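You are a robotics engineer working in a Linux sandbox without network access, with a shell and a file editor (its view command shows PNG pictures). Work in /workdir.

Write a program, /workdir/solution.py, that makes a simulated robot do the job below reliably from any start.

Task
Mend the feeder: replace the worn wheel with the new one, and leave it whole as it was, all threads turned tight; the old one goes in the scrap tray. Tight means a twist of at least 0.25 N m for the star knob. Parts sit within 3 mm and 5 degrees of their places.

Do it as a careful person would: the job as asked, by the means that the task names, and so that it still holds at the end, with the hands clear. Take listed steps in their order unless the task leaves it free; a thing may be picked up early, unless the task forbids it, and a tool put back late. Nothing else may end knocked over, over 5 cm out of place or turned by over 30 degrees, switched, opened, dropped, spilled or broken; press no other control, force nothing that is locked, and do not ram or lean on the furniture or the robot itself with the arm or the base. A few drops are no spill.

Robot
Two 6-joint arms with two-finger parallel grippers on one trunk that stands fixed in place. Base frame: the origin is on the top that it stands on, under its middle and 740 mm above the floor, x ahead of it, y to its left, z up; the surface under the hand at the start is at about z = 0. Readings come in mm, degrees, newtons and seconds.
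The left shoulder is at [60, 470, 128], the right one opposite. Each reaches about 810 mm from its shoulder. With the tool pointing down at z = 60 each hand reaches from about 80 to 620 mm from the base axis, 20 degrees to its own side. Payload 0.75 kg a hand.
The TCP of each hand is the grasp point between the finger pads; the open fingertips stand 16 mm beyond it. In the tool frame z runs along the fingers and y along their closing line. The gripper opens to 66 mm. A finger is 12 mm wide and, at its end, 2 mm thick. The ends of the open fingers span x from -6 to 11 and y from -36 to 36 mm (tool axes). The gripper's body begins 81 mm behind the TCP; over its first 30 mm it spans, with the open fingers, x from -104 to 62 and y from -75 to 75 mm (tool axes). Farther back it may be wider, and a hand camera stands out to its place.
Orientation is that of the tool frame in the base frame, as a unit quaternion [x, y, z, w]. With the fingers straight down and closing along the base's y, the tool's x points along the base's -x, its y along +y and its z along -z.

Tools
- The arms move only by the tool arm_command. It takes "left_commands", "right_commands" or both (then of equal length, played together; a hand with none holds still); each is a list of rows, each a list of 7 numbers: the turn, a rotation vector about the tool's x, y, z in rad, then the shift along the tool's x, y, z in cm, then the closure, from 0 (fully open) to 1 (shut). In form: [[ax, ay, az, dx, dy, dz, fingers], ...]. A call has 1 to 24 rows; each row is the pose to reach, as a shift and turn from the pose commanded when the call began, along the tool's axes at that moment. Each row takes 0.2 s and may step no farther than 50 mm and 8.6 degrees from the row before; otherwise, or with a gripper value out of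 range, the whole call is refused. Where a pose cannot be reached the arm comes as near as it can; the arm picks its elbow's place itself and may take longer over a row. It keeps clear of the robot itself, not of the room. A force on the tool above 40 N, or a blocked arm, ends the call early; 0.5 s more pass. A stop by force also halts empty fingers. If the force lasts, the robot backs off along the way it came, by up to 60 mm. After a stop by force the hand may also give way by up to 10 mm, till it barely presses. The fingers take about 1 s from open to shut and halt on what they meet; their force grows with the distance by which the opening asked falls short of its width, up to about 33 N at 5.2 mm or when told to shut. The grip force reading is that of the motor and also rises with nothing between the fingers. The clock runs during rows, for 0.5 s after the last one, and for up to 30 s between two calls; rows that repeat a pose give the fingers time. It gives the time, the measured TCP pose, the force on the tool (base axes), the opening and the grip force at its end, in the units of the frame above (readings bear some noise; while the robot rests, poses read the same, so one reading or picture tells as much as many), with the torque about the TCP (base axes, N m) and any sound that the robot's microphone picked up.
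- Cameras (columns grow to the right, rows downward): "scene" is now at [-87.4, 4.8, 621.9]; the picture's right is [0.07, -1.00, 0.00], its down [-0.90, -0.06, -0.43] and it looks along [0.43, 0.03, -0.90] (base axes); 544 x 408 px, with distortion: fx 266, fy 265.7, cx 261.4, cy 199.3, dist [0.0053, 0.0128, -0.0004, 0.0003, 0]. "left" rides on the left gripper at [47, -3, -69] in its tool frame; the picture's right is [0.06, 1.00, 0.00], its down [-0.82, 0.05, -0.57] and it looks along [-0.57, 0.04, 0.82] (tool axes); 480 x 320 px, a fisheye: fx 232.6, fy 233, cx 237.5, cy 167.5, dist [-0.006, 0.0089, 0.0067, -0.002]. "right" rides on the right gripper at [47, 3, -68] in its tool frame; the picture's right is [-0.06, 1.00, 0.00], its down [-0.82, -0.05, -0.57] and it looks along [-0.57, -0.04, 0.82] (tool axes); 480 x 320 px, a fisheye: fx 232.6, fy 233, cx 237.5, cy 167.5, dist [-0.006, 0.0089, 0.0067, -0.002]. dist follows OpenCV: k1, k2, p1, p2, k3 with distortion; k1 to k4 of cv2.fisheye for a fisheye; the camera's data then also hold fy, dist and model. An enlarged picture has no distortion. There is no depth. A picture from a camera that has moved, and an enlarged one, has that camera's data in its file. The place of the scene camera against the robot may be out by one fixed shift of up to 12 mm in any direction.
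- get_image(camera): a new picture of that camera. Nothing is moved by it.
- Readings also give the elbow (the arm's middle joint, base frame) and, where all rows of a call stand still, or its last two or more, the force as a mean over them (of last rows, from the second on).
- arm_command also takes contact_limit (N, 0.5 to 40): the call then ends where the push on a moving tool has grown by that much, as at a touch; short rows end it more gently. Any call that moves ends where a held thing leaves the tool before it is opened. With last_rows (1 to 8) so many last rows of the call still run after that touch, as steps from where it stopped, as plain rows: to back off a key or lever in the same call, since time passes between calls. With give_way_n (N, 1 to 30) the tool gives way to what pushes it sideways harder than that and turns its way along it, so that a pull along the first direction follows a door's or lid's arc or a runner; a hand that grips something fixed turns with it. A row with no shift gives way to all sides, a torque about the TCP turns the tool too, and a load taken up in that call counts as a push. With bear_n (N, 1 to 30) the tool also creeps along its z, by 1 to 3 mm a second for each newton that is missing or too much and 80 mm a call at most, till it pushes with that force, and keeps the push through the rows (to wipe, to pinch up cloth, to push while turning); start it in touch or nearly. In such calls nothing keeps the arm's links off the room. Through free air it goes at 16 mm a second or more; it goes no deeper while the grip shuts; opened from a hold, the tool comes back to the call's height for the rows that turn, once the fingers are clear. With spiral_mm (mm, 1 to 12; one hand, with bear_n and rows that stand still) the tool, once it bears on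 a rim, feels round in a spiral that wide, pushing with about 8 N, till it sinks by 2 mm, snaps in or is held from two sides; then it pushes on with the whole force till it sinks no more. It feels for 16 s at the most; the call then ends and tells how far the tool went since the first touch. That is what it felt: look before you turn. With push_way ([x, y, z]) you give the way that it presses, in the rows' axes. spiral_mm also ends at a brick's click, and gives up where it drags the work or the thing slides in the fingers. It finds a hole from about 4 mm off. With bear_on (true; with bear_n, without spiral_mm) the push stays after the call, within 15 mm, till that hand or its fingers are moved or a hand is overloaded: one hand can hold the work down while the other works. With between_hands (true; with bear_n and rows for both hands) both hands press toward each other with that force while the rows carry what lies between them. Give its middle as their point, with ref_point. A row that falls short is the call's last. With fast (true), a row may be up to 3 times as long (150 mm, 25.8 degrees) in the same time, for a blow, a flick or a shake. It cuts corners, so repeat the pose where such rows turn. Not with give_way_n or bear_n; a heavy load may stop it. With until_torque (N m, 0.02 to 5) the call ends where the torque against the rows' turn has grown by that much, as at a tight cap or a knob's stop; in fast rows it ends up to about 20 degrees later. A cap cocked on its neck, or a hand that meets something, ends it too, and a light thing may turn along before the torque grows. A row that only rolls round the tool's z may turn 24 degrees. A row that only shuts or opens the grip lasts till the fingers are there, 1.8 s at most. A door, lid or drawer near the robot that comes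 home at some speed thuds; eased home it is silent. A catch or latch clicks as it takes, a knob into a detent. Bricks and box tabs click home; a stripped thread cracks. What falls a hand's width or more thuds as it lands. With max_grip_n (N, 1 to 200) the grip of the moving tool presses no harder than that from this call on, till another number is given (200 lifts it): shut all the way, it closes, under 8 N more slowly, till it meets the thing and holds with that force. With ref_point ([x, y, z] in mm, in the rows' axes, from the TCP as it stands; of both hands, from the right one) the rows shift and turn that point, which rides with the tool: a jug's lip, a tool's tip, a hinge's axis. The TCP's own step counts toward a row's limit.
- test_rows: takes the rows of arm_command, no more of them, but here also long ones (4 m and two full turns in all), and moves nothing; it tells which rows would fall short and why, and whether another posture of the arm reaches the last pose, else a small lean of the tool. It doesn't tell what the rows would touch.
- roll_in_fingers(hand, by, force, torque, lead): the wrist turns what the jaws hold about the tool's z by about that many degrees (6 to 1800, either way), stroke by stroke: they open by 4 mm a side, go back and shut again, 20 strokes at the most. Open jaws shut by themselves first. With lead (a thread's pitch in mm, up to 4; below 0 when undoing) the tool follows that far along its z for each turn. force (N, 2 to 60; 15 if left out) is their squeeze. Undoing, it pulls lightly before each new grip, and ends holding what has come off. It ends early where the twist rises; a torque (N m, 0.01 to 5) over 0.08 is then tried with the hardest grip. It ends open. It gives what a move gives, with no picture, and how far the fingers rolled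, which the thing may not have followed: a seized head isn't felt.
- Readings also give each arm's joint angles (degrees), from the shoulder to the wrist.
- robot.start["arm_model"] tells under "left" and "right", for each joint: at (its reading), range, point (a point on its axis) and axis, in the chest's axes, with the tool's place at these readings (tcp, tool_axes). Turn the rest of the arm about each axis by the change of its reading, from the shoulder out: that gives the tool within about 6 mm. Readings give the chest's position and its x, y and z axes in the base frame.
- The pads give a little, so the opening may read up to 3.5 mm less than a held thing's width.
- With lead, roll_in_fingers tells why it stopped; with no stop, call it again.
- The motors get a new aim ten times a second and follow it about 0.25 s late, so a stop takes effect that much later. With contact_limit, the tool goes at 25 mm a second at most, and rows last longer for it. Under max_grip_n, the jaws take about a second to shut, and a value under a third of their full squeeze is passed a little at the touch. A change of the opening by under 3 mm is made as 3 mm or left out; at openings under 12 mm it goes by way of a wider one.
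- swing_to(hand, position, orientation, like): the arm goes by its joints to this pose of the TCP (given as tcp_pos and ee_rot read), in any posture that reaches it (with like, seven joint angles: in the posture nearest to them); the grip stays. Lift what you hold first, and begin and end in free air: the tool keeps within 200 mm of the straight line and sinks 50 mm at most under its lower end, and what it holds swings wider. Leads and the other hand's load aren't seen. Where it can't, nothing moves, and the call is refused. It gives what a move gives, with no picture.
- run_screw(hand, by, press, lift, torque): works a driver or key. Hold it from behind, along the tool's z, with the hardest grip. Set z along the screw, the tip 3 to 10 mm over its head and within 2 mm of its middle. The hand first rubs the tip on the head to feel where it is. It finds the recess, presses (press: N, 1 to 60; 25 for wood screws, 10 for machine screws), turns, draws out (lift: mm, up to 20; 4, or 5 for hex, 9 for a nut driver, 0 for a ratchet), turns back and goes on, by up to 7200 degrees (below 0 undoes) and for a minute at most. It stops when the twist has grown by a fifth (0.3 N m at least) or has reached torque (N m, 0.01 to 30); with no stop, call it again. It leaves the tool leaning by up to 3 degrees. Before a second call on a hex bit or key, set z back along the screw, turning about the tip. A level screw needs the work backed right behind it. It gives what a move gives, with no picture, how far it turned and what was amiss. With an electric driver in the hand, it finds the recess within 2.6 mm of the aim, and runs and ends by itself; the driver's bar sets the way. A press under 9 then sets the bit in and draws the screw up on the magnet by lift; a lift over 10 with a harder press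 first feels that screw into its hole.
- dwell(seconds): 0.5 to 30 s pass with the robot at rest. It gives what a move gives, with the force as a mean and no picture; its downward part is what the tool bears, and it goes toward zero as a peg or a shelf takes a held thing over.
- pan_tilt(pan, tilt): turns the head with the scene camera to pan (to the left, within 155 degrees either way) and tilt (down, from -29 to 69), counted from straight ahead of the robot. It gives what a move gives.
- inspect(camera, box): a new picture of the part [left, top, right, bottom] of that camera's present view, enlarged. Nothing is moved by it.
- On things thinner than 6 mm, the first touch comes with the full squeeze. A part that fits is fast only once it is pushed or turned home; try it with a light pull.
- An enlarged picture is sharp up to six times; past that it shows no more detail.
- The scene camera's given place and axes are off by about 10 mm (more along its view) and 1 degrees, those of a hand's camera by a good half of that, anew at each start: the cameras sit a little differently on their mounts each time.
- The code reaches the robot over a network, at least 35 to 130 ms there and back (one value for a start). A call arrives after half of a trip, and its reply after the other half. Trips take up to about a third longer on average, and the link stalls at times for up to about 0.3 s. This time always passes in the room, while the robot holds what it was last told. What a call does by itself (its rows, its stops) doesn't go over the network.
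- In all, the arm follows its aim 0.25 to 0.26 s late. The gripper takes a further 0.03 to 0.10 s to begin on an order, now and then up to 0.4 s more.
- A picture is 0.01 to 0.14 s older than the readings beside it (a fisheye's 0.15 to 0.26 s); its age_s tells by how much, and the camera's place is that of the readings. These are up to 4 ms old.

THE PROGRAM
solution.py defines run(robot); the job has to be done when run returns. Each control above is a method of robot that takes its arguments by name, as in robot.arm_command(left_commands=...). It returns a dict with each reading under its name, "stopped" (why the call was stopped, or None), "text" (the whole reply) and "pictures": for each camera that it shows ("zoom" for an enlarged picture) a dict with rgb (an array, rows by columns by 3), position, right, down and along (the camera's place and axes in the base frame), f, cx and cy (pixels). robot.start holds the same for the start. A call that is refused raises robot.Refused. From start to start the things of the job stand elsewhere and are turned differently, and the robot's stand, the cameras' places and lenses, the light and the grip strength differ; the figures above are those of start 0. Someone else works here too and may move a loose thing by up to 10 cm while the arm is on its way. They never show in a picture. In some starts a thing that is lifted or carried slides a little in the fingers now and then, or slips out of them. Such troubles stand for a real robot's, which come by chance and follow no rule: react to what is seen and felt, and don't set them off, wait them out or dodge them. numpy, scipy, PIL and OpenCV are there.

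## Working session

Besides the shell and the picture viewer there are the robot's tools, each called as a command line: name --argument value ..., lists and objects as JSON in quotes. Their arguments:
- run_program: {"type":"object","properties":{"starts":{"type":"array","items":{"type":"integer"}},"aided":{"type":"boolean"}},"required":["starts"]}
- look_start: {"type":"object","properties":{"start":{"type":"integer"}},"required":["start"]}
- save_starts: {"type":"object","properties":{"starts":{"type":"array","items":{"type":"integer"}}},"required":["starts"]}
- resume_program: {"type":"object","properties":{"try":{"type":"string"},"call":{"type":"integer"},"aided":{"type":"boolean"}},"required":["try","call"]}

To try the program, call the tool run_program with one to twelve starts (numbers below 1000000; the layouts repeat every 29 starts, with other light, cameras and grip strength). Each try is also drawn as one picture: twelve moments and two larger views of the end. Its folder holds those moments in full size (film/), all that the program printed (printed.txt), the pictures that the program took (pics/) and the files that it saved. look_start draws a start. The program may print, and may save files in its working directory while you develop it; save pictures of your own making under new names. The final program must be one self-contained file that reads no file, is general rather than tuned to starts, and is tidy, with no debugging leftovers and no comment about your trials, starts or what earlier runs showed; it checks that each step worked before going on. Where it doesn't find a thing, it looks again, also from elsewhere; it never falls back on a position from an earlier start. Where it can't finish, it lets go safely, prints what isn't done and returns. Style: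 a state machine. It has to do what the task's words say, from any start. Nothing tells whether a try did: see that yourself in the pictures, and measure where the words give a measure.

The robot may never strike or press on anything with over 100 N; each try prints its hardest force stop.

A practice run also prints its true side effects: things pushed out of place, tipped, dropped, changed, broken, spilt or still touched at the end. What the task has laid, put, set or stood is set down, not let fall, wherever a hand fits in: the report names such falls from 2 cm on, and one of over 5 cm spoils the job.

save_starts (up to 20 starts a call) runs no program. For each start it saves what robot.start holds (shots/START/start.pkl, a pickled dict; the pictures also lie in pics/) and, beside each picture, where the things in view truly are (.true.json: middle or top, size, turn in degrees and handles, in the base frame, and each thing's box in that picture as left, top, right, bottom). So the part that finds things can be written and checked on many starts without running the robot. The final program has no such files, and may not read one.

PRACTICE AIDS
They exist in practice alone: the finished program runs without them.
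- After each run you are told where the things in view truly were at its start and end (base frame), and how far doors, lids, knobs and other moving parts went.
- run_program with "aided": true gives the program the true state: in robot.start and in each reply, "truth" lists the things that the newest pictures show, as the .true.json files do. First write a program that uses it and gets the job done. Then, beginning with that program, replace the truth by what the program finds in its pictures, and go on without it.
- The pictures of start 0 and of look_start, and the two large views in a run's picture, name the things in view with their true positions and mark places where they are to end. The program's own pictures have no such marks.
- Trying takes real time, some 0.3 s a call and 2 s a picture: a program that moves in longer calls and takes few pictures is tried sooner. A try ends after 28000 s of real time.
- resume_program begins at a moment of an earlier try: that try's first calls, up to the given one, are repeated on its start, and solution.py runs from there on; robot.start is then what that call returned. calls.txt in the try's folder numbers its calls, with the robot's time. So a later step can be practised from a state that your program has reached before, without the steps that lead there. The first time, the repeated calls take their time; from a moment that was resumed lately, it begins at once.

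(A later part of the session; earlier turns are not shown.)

```bash
cd /workdir; ls -la . src dev old runs | head -120; cat mk.sh; wc -l src/*
```

```text
.:
total 84
drwxr-xr-x 10 agent agent  4096 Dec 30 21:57 .
drwxr-xr-x 22 root  root   4096 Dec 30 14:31 ..
drwxr-xr-x  2 agent agent  4096 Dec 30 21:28 __pycache__
drwxr-xr-x  2 agent agent  4096 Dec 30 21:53 dev
-rwxr-xr-x  1 agent agent    98 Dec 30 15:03 mk.sh
-rw-r--r--  1 agent agent   618 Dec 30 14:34 mont.py
drwxr-xr-x  3 agent agent  4096 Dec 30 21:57 old
drwxr-xr-x  2 agent agent  4096 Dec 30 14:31 pics
drwxr-xr-x 18 agent agent  4096 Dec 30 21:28 runs
drwxr-xr-x 31 agent agent  4096 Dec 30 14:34 shots
-rw-r--r--  1 agent agent 33685 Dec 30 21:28 solution.py
drwxr-xr-x  2 agent agent  4096 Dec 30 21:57 src
drwxr-xr-x  3 agent agent  4096 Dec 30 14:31 start0

dev:
total 108
drwxr-xr-x  2 agent agent 4096 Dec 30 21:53 .
drwxr-xr-x 10 agent agent 4096 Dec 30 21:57 ..
-rw-r--r--  1 agent agent 2227 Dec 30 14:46 ba0.py
-rw-r--r--  1 agent agent 3341 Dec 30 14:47 base.py
-rw-r--r--  1 agent agent 1225 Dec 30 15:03 e1.py
-rw-r--r--  1 agent agent 1588 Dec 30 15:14 e2.py
-rw-r--r--  1 agent agent 1823 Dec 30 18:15 e3.py
-rw-r--r--  1 agent agent 2727 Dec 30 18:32 e4.py
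-rw-r--r--  1 agent agent 2497 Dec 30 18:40 e5.py
-rw-r--r--  1 agent agent  762 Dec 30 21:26 e6.py
-rw-r--r--  1 agent agent 1721 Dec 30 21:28 e7.py
-rw-r--r--  1 agent agent 4168 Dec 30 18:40 exp_common.py
-rw-r--r--  1 agent agent 3754 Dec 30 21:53 lib.py
-rw-r--r--  1 agent agent  831 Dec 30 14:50 t1.py
-rw-r--r--  1 agent agent 1059 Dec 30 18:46 t10.py
-rw-r--r--  1 agent agent  302 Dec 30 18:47 t11.py
-rw-r--r--  1 agent agent 1910 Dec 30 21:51 t12.py
-rw-r--r--  1 agent agent 2230 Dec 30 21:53 t13.py
-rw-r--r--  1 agent agent 2827 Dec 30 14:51 t2.py
-rw-r--r--  1 agent agent 1057 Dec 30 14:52 t3.py
-rw-r--r--  1 agent agent  940 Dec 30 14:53 t4.py
-rw-r--r--  1 agent agent 2893 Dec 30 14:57 t5.py
-rw-r--r--  1 agent agent 1340 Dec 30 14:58 t6.py
-rw-r--r--  1 agent agent  452 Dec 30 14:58 t7.py
-rw-r--r--  1 agent agent  463 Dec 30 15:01 t8.py
-rw-r--r--  1 agent agent  935 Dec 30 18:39 t9.py

old:
total 12
drwxr-xr-x  3 agent agent 4096 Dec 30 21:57 .
drwxr-xr-x 10 agent agent 4096 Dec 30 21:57 ..
drwxr-xr-x  2 agent agent 4096 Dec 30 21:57 src1

runs:
total 72
drwxr-xr-x 18 agent agent 4096 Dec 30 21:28 .
drwxr-xr-x 10 agent agent 4096 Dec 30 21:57 ..
drwxr-xr-x  4 agent agent 4096 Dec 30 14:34 003_start2
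drwxr-xr-x  4 agent agent 4096 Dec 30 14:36 004_start0
drwxr-xr-x  4 agent agent 4096 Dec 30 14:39 005_start7
drwxr-xr-x  4 agent agent 4096 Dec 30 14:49 006_start0
drwxr-xr-x  4 agent agent 4096 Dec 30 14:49 006_start21
drwxr-xr-x  4 agent agent 4096 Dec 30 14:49 006_start24
drwxr-xr-x  4 agent agent 4096 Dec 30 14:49 006_start5
drwxr-xr-x  4 agent agent 4096 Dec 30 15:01 007_start0
drwxr-xr-x  4 agent agent 4096 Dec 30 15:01 007_start24
drwxr-xr-x  4 agent agent 4096 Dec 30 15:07 008_start0
drwxr-xr-x  4 agent agent 4096 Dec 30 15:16 009_start0
drwxr-xr-x  4 agent agent 4096 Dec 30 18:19 010_start0
drwxr-xr-x  4 agent agent 4096 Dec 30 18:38 011_start0
drwxr-xr-x  4 agent agent 4096 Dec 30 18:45 012_start0
drwxr-xr-x  4 agent agent 4096 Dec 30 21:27 013_start0
drwxr-xr-x  4 agent agent 4096 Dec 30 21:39 014_start0

src:
total 52
drwxr-xr-x  2 agent agent  4096 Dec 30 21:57 .
drwxr-xr-x 10 agent agent  4096 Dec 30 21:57 ..
-rw-r--r--  1 agent agent  2676 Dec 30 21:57 a_geometry.py
-rw-r--r--  1 agent agent 11153 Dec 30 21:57 b_vision.py
-rw-r--r--  1 agent agent  7794 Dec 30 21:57 c_models.py
-rw-r--r--  1 agent agent  7011 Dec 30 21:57 cc_cameras.py
-rw-r--r--  1 agent agent 11198 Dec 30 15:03 d_arm.py
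#!/bin/bash
cd /workdir; cat src/[a-z]_*.py "$@" > solution.py; python3 -m py_compile solution.py
   98 src/a_geometry.py
  238 src/b_vision.py
  171 src/c_models.py
  140 src/cc_cameras.py
  247 src/d_arm.py
  894 total
```

```bash
cd /workdir; cat src/a_geometry.py src/b_vision.py
```

```text
"""Mend the strap feeder: knob off, bridge plate off, worn wheel to the tray, new wheel on, plate on, knob tight.

The scene camera gives a map of the bench. The hand cameras fit outline models to the feeder and the parts, and
these fits correct the arms' readings, so that each part is set by sight and then lowered by feel.
Lengths are in mm, angles in degrees unless said otherwise, poses are 4 x 4 matrices.
"""

import cv2
import numpy as np
from scipy.optimize import least_squares
from scipy.spatial import ConvexHull
from scipy.spatial.transform import Rotation

inv = np.linalg.inv
norm = np.linalg.norm
UP = np.array([0.0, 0.0, 1.0])
SAME = np.eye(4)


class Trouble(Exception):
    """A step did not work as it should."""


# ---------------------------------------------------------------- poses

def rot(vector):
    return Rotation.from_rotvec(vector).as_matrix()


def rotvec(matrix):
    return Rotation.from_matrix(matrix).as_rotvec()


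def pose(position=(0, 0, 0), rotation=np.eye(3)):
    T = np.eye(4)
    T[:3, :3], T[:3, 3] = rotation, position
    return T


def flat(x=0.0, y=0.0, z=0.0, yaw=0.0):
    """An upright pose."""
    c, s = np.cos(np.radians(yaw)), np.sin(np.radians(yaw))
    return np.array([[c, -s, 0, x], [s, c, 0, y], [0, 0, 1, z], [0, 0, 0, 1]])


def downward(x, y, z, yaw):
    """A tool pose with the fingers down and the camera's side towards yaw."""
    return flat(x, y, z, yaw) @ np.diag([1.0, -1.0, -1.0, 1.0])


def raised(T, height):
    return flat(z=height) @ T


def yaw_of(T):
    return np.degrees(np.arctan2(T[..., 1, 0], T[..., 0, 0]))


def tilt_of(T):
    """How far the pose's z leans from straight up."""
    return np.degrees(np.arccos(np.clip(T[2, 2], -1, 1)))


def levelled(T, z=0.0):
    return flat(T[0, 3], T[1, 3], z, yaw_of(T))


def apart(A, B):
    """The level distance between poses."""
    return norm(A[..., :2, 3] - B[..., :2, 3], axis=-1)


def wrap(degrees, period=360.0):
    return (degrees + period / 2) % period - period / 2


def carry(T, points):
    return np.asarray(points, float) @ T[:3, :3].T + T[:3, 3]


def gap(A, B):
    """The shift and the turn (rad) from pose A to pose B, along the outer axes."""
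    return np.r_[B[:3, 3] - A[:3, 3], rotvec(B[:3, :3] @ A[:3, :3].T)]


def nudged(T, step):
    """The inverse of gap."""
    return pose(T[:3, 3] + step[:3], rot(step[3:]) @ T[:3, :3])


def unit(vectors):
    return vectors / np.maximum(norm(vectors, axis=-1, keepdims=True), 1e-9)


def spread(mm, degrees):
    """A covariance of a pose, from standard deviations (one or three of each)."""
    return np.diag(np.r_[np.ones(3) * mm, np.ones(3) * np.radians(degrees)] ** 2)


# ---------------------------------------------------------------- fitting outlines to pictures

# An edge is known by the colour channel (weights on log R, G, B) that falls from its inside outward.
GREEN, BRIGHT, DARK, RED, WARM, YELLOW, COOL = range(7)
CHANNELS = np.array([[-1, 1, 0], [0.3, 0.15, 0.15], [-0.2, -0.2, -0.2], [0.6, -0.6, 0],
                     [0.5, 0, -0.5], [0, 0.6, -0.6], [-1.5, 0, 1.5]], np.float32)


class Shot:
    """An enlarged (pinhole) picture."""

    def __init__(self, picture):
        self.rgb = cv2.GaussianBlur(picture["rgb"].astype(np.float32), (0, 0), 0.8)
        self.log = np.log(self.rgb + 14)
        self.f = picture["f"]
        self.centre = np.array([picture["cx"], picture["cy"]])
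        self.size = np.array(self.rgb.shape[1::-1])

    def project(self, points):
        return points[..., :2] / np.maximum(points[..., 2:], 1.0) * self.f + self.centre


def sample(image, pixels):
    pixels = pixels.astype(np.float32)
    return cv2.remap(image, pixels[..., 0], pixels[..., 1], cv2.INTER_LINEAR, borderMode=cv2.BORDER_REPLICATE)


def edge_points(points, along, outward, kind, weight=1.0):
    """Rows of an outline: point (3), direction (3), a direction to the outside (3), kind, weight."""
    rows = np.empty((len(points), 11))
    rows[:, :3], rows[:, 3:6], rows[:, 6:9], rows[:, 9], rows[:, 10] = points, along, outward, kind, weight
    return rows


def line(a, b, outward, kind, step=3.0, weight=1.0, trim=0.8):
    a, b = np.array(a, float), np.array(b, float)
    length = norm(b - a)
    s = np.linspace(trim, length - trim, max(2, int(length / step)))[:, None]
    return edge_points(a + unit(b - a) * s, unit(b - a), outward, kind, weight)


def polygon(corners, z, kind, step=3.0, weight=1.0, trim=0.8):
    """The outline of a level polygon with its corners given anticlockwise."""
    corners = np.c_[corners, np.full(len(corners), z)]
    return np.vstack([line(a, b, unit(np.cross(b - a, UP)), kind, step, weight, trim)
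                      for a, b in zip(corners, np.roll(corners, -1, 0))])


def loop(points, z, kind, weight=1.0):
    """The outline of a smooth level curve with its points given anticlockwise."""
    points = np.c_[points, np.full(len(points), z)]
    along = unit(np.roll(points, -1, 0) - np.roll(points, 1, 0))
    return edge_points(points, along, np.cross(along, UP), kind, weight)


def circle(radius, x=0.0, y=0.0, count=32, start=0.0):
    angles = np.radians(start) + np.arange(count) * 2 * np.pi / count
    return np.c_[x + radius * np.cos(angles), y + radius * np.sin(angles)]


def rectangle(half_x, half_y, x=0.0, y=0.0):
    return np.array([[1, 1], [-1, 1], [-1, -1], [1, -1]]) * [half_x, half_y] + [x, y]


def facing(rows, eye):
    """How squarely the wall at each outline point faces the eye (a cosine)."""
    return np.sum(rows[:, 6:9] * unit(eye - rows[:, :3]), 1)


def walled(points, z0, z1, eye, kind, foot_weight=0.5):
    """The silhouette of an upright prism with a smooth section."""
    top, foot = loop(points, z1, kind), loop(points, z0, kind, foot_weight)
    seen = facing(top, eye)
    rows = [top[seen < 0], foot[seen > 0.05]]
    for i in np.flatnonzero(seen * np.roll(seen, -1) < 0):
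        j = (i + 1) % len(points)
        p = points[i] + (points[j] - points[i]) * seen[i] / (seen[i] - seen[j])
        rows.append(line((*p, z0), (*p, z1), top[i, 6:9], kind, trim=2.0))
    return np.vstack(rows)


def rounded_box(low, high, radius, eye, kind, step=4.0, foot_weight=0.3):
    """The silhouette of a box with rounded edges."""
    low, high = np.array(low, float) + radius, np.array(high, float) - radius
    rows = []
    for axis in range(3):
        across = [k for k in range(3) if k != axis]
        for signs in ((1, 1), (1, -1), (-1, 1), (-1, -1)):
            a = low.copy()
            a[across] = np.where(np.array(signs) > 0, high[across], low[across])
            view = (eye - a)[across]
            for side in (1, -1):
                angle = np.arctan2(view[1], view[0]) + side * np.arccos(min(1.0, radius / norm(view)))
                out = np.zeros(3)
                out[across] = np.cos(angle), np.sin(angle)
                if np.all(out[across] * signs >= 0):
                    b = a.copy()
                    b[axis] = high[axis]
                    weight = foot_weight if axis < 2 and signs[1] < 0 else 1.0
                    rows.append(line(a + radius * out, b + radius * out, out, kind, step, weight))
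    return np.vstack(rows)


def corners_of(block):
    """The corners of an upright prism, given as its section and its lower and upper height."""
    section, low, high = block
    return np.vstack([np.c_[section, np.full(len(section), z)] for z in (low, high)])


def solid(points):
    """A convex body, as the planes that bound it."""
    return np.unique(np.round(ConvexHull(points).equations, 6), axis=0)


def prism(*block):
    return solid(corners_of(block))


def placed(solids, T, margin=0.0):
    return [planes @ inv(T) - [0, 0, 0, margin] for planes in solids]


def hidden(points, solids):
    """Which points a body hides from the origin."""
    hit = np.zeros(len(points), bool)
    for planes in solids:
        slope = points @ planes[:, :3].T
        t = -planes[:, 3] / np.where(np.abs(slope) < 1e-9, 1e-9, slope)
        enter = np.where(slope < 0, t, 0).max(1)
        hit |= enter < np.where(slope >= 0, t, 1).min(1).clip(max=1)
    return hit


def visible_outline(model, T, shot, blockers):
    """The model's outline at pose T (camera frame): points, pixels, outward pixel normals, kinds, weights."""
    rows = model.outline(inv(T)[:3, 3])
    points = carry(T, rows[:, :3])
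    pixels = shot.project(points)
    along = unit(shot.project(points + 0.1 * rows[:, 3:6] @ T[:3, :3].T) - pixels)
    normals = np.c_[along[:, 1], -along[:, 0]]
    side = np.sum(normals * (shot.project(points + 0.1 * rows[:, 6:9] @ T[:3, :3].T) - pixels), 1)
    normals *= np.sign(side)[:, None]
    keep = (points[:, 2] > 20) & np.all((pixels > 5) & (pixels < shot.size - 6), 1)
    beside = points + 1.2 * np.c_[normals, np.zeros(len(normals))]
    keep &= ~hidden(points, placed(model.solids, T, -0.4) + blockers) & ~hidden(beside, blockers)
    return points[keep], pixels[keep], normals[keep], rows[keep, 9].astype(int), rows[keep, 10]


def seek_edges(shot, pixels, normals, kinds, reach):
    """For each outline point: how far outward its edge lies in the picture (pixels), and how clear it is."""
    steps = np.arange(-np.ceil(reach) - 3, np.ceil(reach) + 3.1, 0.5)
    rays = pixels[:, None] + steps[None, :, None] * normals[:, None]
    sideways = normals[:, None, ::-1] * [1, -1]
    rgb = sum(sample(shot.rgb, rays + k * sideways) for k in (-1, 0, 1)) / 3
    level = np.einsum("nmc,nc->nm", np.log(rgb + 14), CHANNELS[kinds])
    fall = (level[:, :-8] - level[:, 8:])[:, 1:-1]
    slope = norm(rgb[:, 2:] - rgb[:, :-2], axis=2)[:, 3:-3]
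    left, mid, right = slope[:, :-2], slope[:, 1:-1], slope[:, 2:]
    at = steps[5:-5]
    clear = np.clip(fall / 0.15, 0, 1) * np.clip(mid / 12, 0, 1) * (mid >= left) * (mid > right)
    best = np.argmax(clear * (mid + 1) ** 0.25 * np.exp(-0.5 * (at / reach) ** 2), 1)
    n = np.arange(len(pixels))
    left, mid, right = left[n, best], mid[n, best], right[n, best]
    finer = 0.25 * (right - left) / np.maximum(2 * mid - left - right, 1e-6)
    return at[best] + np.clip(finer, -0.25, 0.25), clear[n, best]


def best_shift(model, T, shot, blockers, mm):
    """Slide the outline over the picture by up to mm; returns the best score and the pose for it."""
    points, pixels, normals, kinds, _ = visible_outline(model, T, shot, blockers)
    if len(points) < 12:
        return 0.0, T
    every = max(1, len(points) // 150)
    pixels, normals, kinds = pixels[::every], normals[::every], kinds[::every]
    depth = np.median(points[:, 2])
    reach = mm * shot.f / depth
    step = max(1.5, reach / 16)
    grid = np.mgrid[-reach:reach + 1e-6:step, -reach:reach + 1e-6:step].reshape(2, -1).T
    image = cv2.GaussianBlur(shot.log, (0, 0), step * 0.6)
    at, out = pixels[:, None] + grid, normals[:, None] * (1 + step)
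    fall = np.einsum("nmc,nc->nm", sample(image, at - out) - sample(image, at + out), CHANNELS[kinds])
    score = np.clip(fall / 0.25, -0.5, 1).mean(0) * (1 - 0.1 * (norm(grid, axis=1) / reach) ** 2)
    shift = grid[np.argmax(score)] * depth / shot.f
    return score.max(), nudged(T, np.r_[shift, 0, 0, 0, 0])


class Fit:
    """A model's pose in the camera's frame, fitted to the edges in a picture."""

    def __init__(self, model, shot, start, guess, doubt, blockers, reach):
        self.model, self.shot, self.blockers = model, shot, blockers
        self.T, self.cov, self.share, self.count = start, doubt, 0.0, 0
        for mm in np.r_[np.geomspace(reach, 0.6, 6), 0.5, 0.5]:
            if not self.refine(guess, inv(doubt), mm):
                break

    @property
    def good(self):
        return self.share >= self.model.least_share and self.count >= self.model.least_count

    def refine(self, guess, prior, mm):
        """One step towards the edges within mm; keeps the share of the outline that lies on edges."""
        points, pixels, normals, kinds, weight = visible_outline(self.model, self.T, self.shot, self.blockers)
        if len(points) < 12:
            self.share, self.count = 0.0, 0
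            return False
        reach = np.clip(mm * self.shot.f / np.median(points[:, 2]), 2.0, 40.0)
        offset, clear = seek_edges(self.shot, pixels, normals, kinds, reach)
        pull = np.c_[normals, -np.sum(normals * points[:, :2], 1) / points[:, 2]] * self.shot.f / points[:, 2:]
        J, step, scale = np.c_[pull, np.cross(points - self.T[:3, 3], pull)], np.zeros(6), reach / 3
        for _ in range(5):
            w = weight * clear / (1 + ((offset - J @ step) / scale) ** 2) ** 2 / (2 * scale) ** 2
            self.cov = inv(J.T @ (J * w[:, None]) + prior)
            step = self.cov @ (J.T @ (w * offset) + prior @ gap(self.T, guess))
        self.T = nudged(self.T, step)
        met = (np.abs(offset - J @ step) < 1.4) & (clear > 0.25)
        self.share, self.count = np.average(met, weights=weight), int(met.sum())
        return True


def best_fit(model, shot, guesses, doubt, blockers, search):
    """Slide each guess over the picture by up to search mm, refine the likeliest and return the best fit."""
    slid = sorted(((*best_shift(model, guess, shot, blockers, search), guess) for guess in guesses), key=lambda s: -s[0])
    best = None
    for _, start, guess in slid[:4]:
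        fit = Fit(model, shot, start, guess, doubt, blockers, np.clip(search / 3, 2.0, 6.0))
        if best is None or fit.share * min(fit.count, 60) > best.share * min(best.count, 60):
            best = fit
        if best.good and best.share > 0.93:
            break
    return best


def variants(T, turns=(0,), depths=(0,)):
    """Guesses about a pose in the camera's frame: turned about its own z and moved along the line of sight."""
    return [nudged(T @ flat(yaw=turn), np.r_[unit(T[:3, 3]) * depth, 0, 0, 0]) for turn in turns for depth in depths]
```

```bash
cd /workdir; cat src/c_models.py src/cc_cameras.py
```

```text
# ---------------------------------------------------------------- the things (origin under them)

POST_X, SHAFT_X, IDLER_X, STUD_X = -74.0, -28.0, 19.0, 68.0
THREAD_LENGTH, THREAD_PITCH = 8.0, 1.25
FULL_OPENING = 66.0


def grasp(x, y, z, yaw, lean=0.0, ahead=3.0):
    """A tool pose with the middle of the pads, which lies ahead of the TCP, at a point."""
    return downward(x, y, z, yaw) @ pose(rotation=rot([0, np.radians(lean), 0])) @ flat(-ahead)


class Thing:
    """What is known of a thing's shape and looks.

    blocks: prisms that enclose it. solids: bodies that hide parts of its own outline. period: the turn after which
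    it looks the same. patch, level and tint: the shape, height and colour of the patch by which it is first found;
    the colour is given by the logs of red over green, of green over blue and of the brightness, against the table's.
    """

    period, least_share, least_count = 360, 0.7, 50

    def __init__(self):
        self.hull = [prism(*block) for block in self.blocks]
        self.bounds = np.vstack([corners_of(block) for block in self.blocks])


class Feeder(Thing):
    """The base with its bolts, strap guides and pins; x points to the stud."""

    name, period, least_count = "feeder", 180, 70
    blocks = [(rectangle(100, 60), 0, 33), (rectangle(6, 57), 0, 51), (rectangle(82, 18, -3), 0, 71),
              (circle(5, STUD_X, count=8), 0, 83)]
    patch, level = rectangle(100, 60), 30
    guides = [rectangle(1.75, 8.05, x, y) for x in (-3.45, 3.45) for y in (-48.5, 48.5)]
    marks = np.vstack([polygon(circle(4.5, x, y, 6), 32.9, BRIGHT, 2.0, trim=1.3) for x, y in rectangle(88, 48)]
                      + [polygon(guide, 51.0, BRIGHT, 3.0, 0.5) for guide in guides]
                      + [loop(circle(2.8, x, count=12), 71.0, BRIGHT, 0.5) for x in (POST_X, SHAFT_X, IDLER_X)]
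                      + [loop(circle(8.0, x, count=24), 59.1, BRIGHT) for x in (POST_X, STUD_X)]
                      + [loop(circle(3.0, STUD_X, count=12), 83.1, BRIGHT),
                         loop(circle(14.05, SHAFT_X, count=24), 33.7, BRIGHT)])
    solids = ([prism(guide, 29, 51) for guide in guides]
              + [prism(circle(8, x, count=12), 29, 59) for x in (POST_X, STUD_X)]
              + [prism(circle(4.6, x, count=10), 57, 69.3) for x in (POST_X, SHAFT_X, IDLER_X)]
              + [prism(circle(4.6, STUD_X, count=10), 59, 81.5), prism(circle(18.5, IDLER_X, count=12), 29, 58),
                 prism(rectangle(6.6, 6.6, SHAFT_X), 34, 57)])

    def outline(self, eye):
        return np.vstack([rounded_box((-100, -60, 0.5), (100, 60, 29.7), 5.0, eye, GREEN), self.marks])

    def tint(self, red, yellow, light):
        return (red < -0.1) & (yellow > -0.12) & (light > -2.4)


class Tray(Thing):
    name, period, least_share, least_count = "scrap tray", 180, 0.55, 30
    blocks = [(rectangle(85, 70), 0, 40)]
    patch, level, floor = rectangle(85, 70), 35, 4.0
    solids = []

    def outline(self, eye):
        return polygon(rectangle(85, 70), 40, RED, 3.0, trim=4.0)

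    def tint(self, red, yellow, light):
        return (red > 0.35) & (yellow < 0.15)


class Part(Thing):
    """A thing that the hands move.

    seat: its pose on the feeder. entry: how far above the seat it leaves the pins. width: between the pads.
    grasps: tool poses in its frame. leans: how far each of them leans.
    """


class Knob(Part):
    name, period, least_share = "star knob", 72, 0.6
    blocks = [(circle(19.5, count=12), 0, 19.5)]
    patch, level = circle(18), 16
    solids = [prism(circle(14.5, count=10), 3, 19)]
    star = circle(1.0, count=80) * (16.87 + 1.95 * np.cos(np.arange(80) * np.pi / 8))[:, None]
    seat, entry, width, opening = flat(STUD_X, 0, 66.8), 16.5, 35.5, 50.0
    grasps = np.array([grasp(0, 0, 21, yaw, ahead=0.0) for yaw in range(0, 360, 72)])

    def outline(self, eye):
        return np.vstack([walled(self.star, 3.0, 19.25, eye, RED), loop(circle(5.94, count=24), 19.25, YELLOW),
                          loop(circle(4.25, count=24), 19.25, DARK, 0.3)])

    def tint(self, red, yellow, light):
        return (red > 0.2) & (yellow < 0.15)


class Plate(Part):
    name = "bridge plate"
    blocks = [(rectangle(86, 16, -2), 0, 7), (rectangle(12.5, 8, -4.5), 7, 25)]
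    patch, level = rectangle(13, 10), 20
    solids = [prism(*blocks[0]), prism(rectangle(11.5, 7, -4.5), 7, 24)]
    seat, entry, width, opening = flat(0, 0, 59.8), 23.5, 24.5, 40.0
    grasps = np.array([grasp(-4.5, 0, 27.5, yaw, lean) for yaw in (90, -90) for lean in (0, 10, -10)])

    def outline(self, eye):
        top = polygon(rectangle(86, 16.05, -2), 7, BRIGHT, 3.0)
        holes = [loop(circle(4.62, x, count=16), 7, DARK) for x in (POST_X, SHAFT_X, IDLER_X, STUD_X)]
        handle = rounded_box((-16.85, -7.85, 0), (7.85, 7.85, 24.95), 3.0, eye, DARK, 1.5)
        return np.vstack([top, *holes, handle[handle[:, 2] > 9]])

    def tint(self, red, yellow, light):
        return (light < -0.7) & (np.abs(red) < 0.25)


class Wheel(Part):
    period = 90
    blocks = [(circle(26.5, count=16), 0, 24)]
    patch, level = circle(27), 18
    solids = [prism(circle(25.5, count=16), 1, 23)]
    seat, entry, width, opening = flat(SHAFT_X, 0, 33.7), 37.5, 51.5, FULL_OPENING
    grasps = np.array([grasp(0, 0, 21, yaw, lean) for yaw in range(0, 360, 15) for lean in (0, 12, -12)])

    def __init__(self, name, redness):
        super().__init__()
        self.name, self.redness = name, redness

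    def outline(self, eye):
        return np.vstack([walled(circle(26, count=72), 1.05, 22.95, eye, WARM), loop(circle(14.57, count=40), 24, COOL),
                          polygon(rectangle(6.35, 6.35), 24, DARK, 1.3)])

    def tint(self, red, yellow, light):
        redness = light + (2 * red + yellow) / 3
        return (red > 0.15) & (yellow > 0.05) & (redness > self.redness[0]) & (redness < self.redness[1])


FEEDER, TRAY, KNOB, PLATE = Feeder(), Tray(), Knob(), Plate()
NEW_WHEEL, WORN_WHEEL = Wheel("new wheel", (-1.1, 1.0)), Wheel("worn wheel", (-2.6, -0.3))


class Fingers:
    """The two fingers at a given opening, in the tool's frame."""

    solids, least_share, least_count = [], 0.85, 60

    def __init__(self, opening):
        self.half = opening / 2

    def outline(self, eye):
        rows = []
        for side in (1, -1):
            near, far = np.array([8.6, side * (self.half + 0.1), 16.0]), np.array([-1.5, side * self.half, 15.6])
            rows += [line(near, near + (5.3, side * 16.1, -31), (1, 0, 0), DARK, 1.5),
                     line(near, far, (0, -side, 0), DARK, 0.7),
                     line(far, far + (-15.6, side * 4.5, -41), (0, -side, 0), DARK, 1.5)]
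        return np.vstack(rows)

    def hull(self):
        finger = np.array([[8.6, 0, 16], [8.6, 1, 16], [-1.5, 0, 16], [-1.5, 1, 16], [19, 31, -44], [19, 4, -44],
                           [-24, 31, -44], [-24, 4, -44]])
        mount = np.array([[x, y, z] for x in (-30, 29) for y in (12, 90) for z in (-36, -62)])
        return [solid((body + (0, self.half, 0)) * (1, side, 1)) for body in (finger, mount) for side in (1, -1)]

    def skin(self):
        """Points on the outside of the fingers."""
        points = np.array([[-6, 2, 16], [11, 2, 16], [-12, 10, 0], [13, 10, 0], [-18, 20, -20], [16, 20, -20],
                           [-24, 31, -44], [19, 31, -44]]) + (0, self.half, 0)
        return np.vstack([points, points * (1, -1, 1)])


# Points on the outside of the gripper's body, its camera and the wrist, in the tool's frame.
HAND = np.array([[x, y, z] for z in (-81, -150) for x, y in
                 [(-104, -20), (-104, 20), (-70, -45), (-70, 45), (-35, -75), (-35, 75), (35, -75), (35, 75),
                  (0, -75), (0, 75), (62, -25), (62, 25)]] + [[62, 0, -55]], float)


# ---------------------------------------------------------------- cameras

# The bench is mapped on a level grid.
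CELL, GRID_CORNER, GRID_SHAPE = 4.0, np.array([-120.0, -680.0]), (210, 340)
GRID = np.indices(GRID_SHAPE).transpose(1, 2, 0) * CELL + GRID_CORNER


def paint(image, corners, value, corner=GRID_CORNER):
    """Fill the convex hull of level points on a grid."""
    cells = np.round((corners[:, :2] - corner)[:, ::-1] / CELL * 16).astype(np.int32)
    return cv2.fillConvexPoly(image, cv2.convexHull(cells), value, shift=4)


def disc(radius):
    return cv2.getStructuringElement(cv2.MORPH_ELLIPSE, (2 * round(radius / CELL) + 1,) * 2)


def depth_in(mask):
    """How far each cell lies inside a mask."""
    return np.minimum(cv2.distanceTransform(mask.astype(np.uint8), cv2.DIST_L2, 5), 250) * CELL


def camera_pose(picture):
    axes = np.column_stack([picture["right"], picture["down"], picture["along"]])
    return pose(picture["position"], Rotation.from_matrix(axes).as_matrix())


class Lens:
    """One of the robot's cameras."""

    def __init__(self, robot, name):
        picture = robot.start["pictures"][name]
        self.robot, self.name = robot, name
        self.size = np.array(picture["rgb"].shape[1::-1])
        self.f = np.array([picture["f"], picture.get("fy", picture["f"])])
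        self.centre = np.array([picture["cx"], picture["cy"]])
        self.fisheye = picture.get("model") == "fisheye"
        self.dist = np.array(picture.get("dist", np.zeros(4)), float)[:4 if self.fisheye else 2]

    def project(self, points):
        rays = points[..., :2] / np.maximum(points[..., 2:], 1.0)
        radius = np.maximum(norm(rays, axis=-1, keepdims=True), 1e-9)
        bent = np.arctan(radius) if self.fisheye else radius
        bent = bent * (1 + sum(k * bent ** (2 * n + 2) for n, k in enumerate(self.dist)))
        return rays * bent / radius * self.f + self.centre

    def picture(self):
        return self.robot.get_image(camera=self.name)["pictures"][self.name]

    def shoot(self, points, margin):
        """An enlarged picture round these points (camera frame), with a margin in mm."""
        depth = np.maximum(points[:, 2:], 20.0)
        rays = points[:, :2] / depth
        low = np.clip((rays - margin / depth).min(0), (-1.25, -1.7), (1.1, 0.75))
        high = np.clip((rays + margin / depth).max(0), low + 0.1, (1.25, 0.9))
        box = self.fisheye_box(low, high) if self.fisheye else self.plain_box(low, high)
        return Shot(self.robot.inspect(camera=self.name, box=[int(b) for b in box])["pictures"]["zoom"])

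    def plain_box(self, low, high):
        low, high = self.project(np.c_[[low, high], [1, 1]])
        size = self.size * np.clip(max((high - low) / self.size), 1 / 6, 1)
        corner = np.clip((low + high - size) / 2, 0, self.size - size)
        return np.r_[corner, corner + size]

    def fisheye_box(self, low, high):
        """The box whose straightened picture, which is square, holds these rays."""
        K = np.array([[self.f[0], 0, self.centre[0]], [0, self.f[1], self.centre[1]], [0, 0, 1]])
        middle, half = (low + high) / 2, max(high - low) / 2

        def misfit(box):
            pixels = np.array([[(u, v) for u in np.linspace(box[0], box[2], 5) for v in np.linspace(box[1], box[3], 5)]])
            rays = cv2.fisheye.undistortPoints(pixels, K, self.dist).reshape(-1, 2)
            a, b = rays.min(0), rays.max(0)
            return [*((a + b) / 2 - middle), (b - a)[0] / 2 - half, 0.02 * ((b - a)[1] - half)]

        bounds = np.r_[0, 0, 24, 12], np.r_[self.size - (24, 12), self.size]
        centre = np.arctan(middle) * self.f + self.centre
        box = np.clip(np.r_[centre - 20, centre + 20], bounds[0] + 1, bounds[1] - 1)
        box = np.round(least_squares(misfit, box, bounds=bounds, max_nfev=30).x)
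        return np.r_[box[:2], np.maximum(box[2:], box[:2] + (24, 12))]


class View:
    """A whole picture of the bench, laid out on the grid."""

    def __init__(self, lens, camera=None, blockers=()):
        picture = lens.picture()
        self.lens, self.blockers = lens, list(blockers)
        self.camera = camera_pose(picture) if camera is None else camera
        self.rgb = cv2.GaussianBlur(picture["rgb"].astype(np.float32), (0, 0), 0.7)
        log, seen = self.laid_out(0.0)
        middle = log[seen & (norm((GRID - (230, 0)) / (170, 380), axis=2) < 1)]
        middle = middle if len(middle) else log.reshape(-1, 3)
        self.table = np.median(middle[middle.sum(1) >= np.median(middle.sum(1))], 0)

    def laid_out(self, level):
        """The log colours that the picture gives the cells at a height, and which cells it shows."""
        pixels = self.lens.project(carry(inv(self.camera), np.dstack([GRID, np.full(GRID_SHAPE, level)])))
        pixels = pixels.clip(-1e4, 1e4)
        return np.log(sample(self.rgb, pixels) + 8), np.all((pixels > 1) & (pixels < self.lens.size - 2), 2)

    def colours(self, level):
        log, seen = self.laid_out(level)
        r, g, b = np.moveaxis(log - self.table, 2, 0)
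        return r - g, g - b, (r + g + b) / 3, seen

    def bare(self):
        """Which cells show the empty table."""
        red, yellow, light, seen = self.colours(0.0)
        warm, green = cv2.blur(red + yellow, (3, 3)), cv2.blur(yellow - red, (3, 3)) / 2
        even = np.hypot(*np.gradient(light)) < 0.045
        bare = (seen & even & (np.abs(warm - 0.04) < 0.12) & (np.abs(green) < 0.05) & (light > -1.0)).astype(np.uint8)
        return cv2.morphologyEx(cv2.morphologyEx(bare, cv2.MORPH_CLOSE, disc(4)), cv2.MORPH_OPEN, disc(20)) > 0

    def patches(self, thing, count=4):
        """Poses at which the picture shows a patch like the thing's, the likeliest first."""
        red, yellow, light, seen = self.colours(thing.level)
        mask = (thing.tint(red, yellow, light) & seen).astype(np.float32)
        half = int(norm(thing.patch, axis=1).max() / CELL) + 6
        yaws = range(0, 180, 6) if thing.period == 180 else [0]
        scores = []
        for yaw in yaws:
            corners = thing.patch @ flat(yaw=yaw)[:2, :2].T
            inside = paint(np.zeros((2 * half + 1,) * 2, np.float32), corners, 1.0, -half * CELL)
            rim = cv2.dilate(inside, disc(14)) - cv2.dilate(inside, disc(4))
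            scores.append(cv2.filter2D(mask, -1, inside / inside.sum() - rim / rim.sum(), borderType=cv2.BORDER_CONSTANT))
        score, turn = np.max(scores, 0), np.argmax(scores, 0)
        found = []
        while len(found) < count and score.max() > 0.2:
            cell = np.unravel_index(np.argmax(score), GRID_SHAPE)
            found.append(flat(*GRID[cell], 0, yaws[turn[cell]]))
            score[norm(GRID - GRID[cell], axis=2) < (half - 2) * CELL] = 0
        return found

    def silhouette(self, thing, T):
        """Where the picture shows a thing against the table."""
        eye, points = self.camera[:3, 3], carry(T, thing.bounds)
        return eye + (points - eye) * eye[2] / (eye[2] - points[:, 2:])
```

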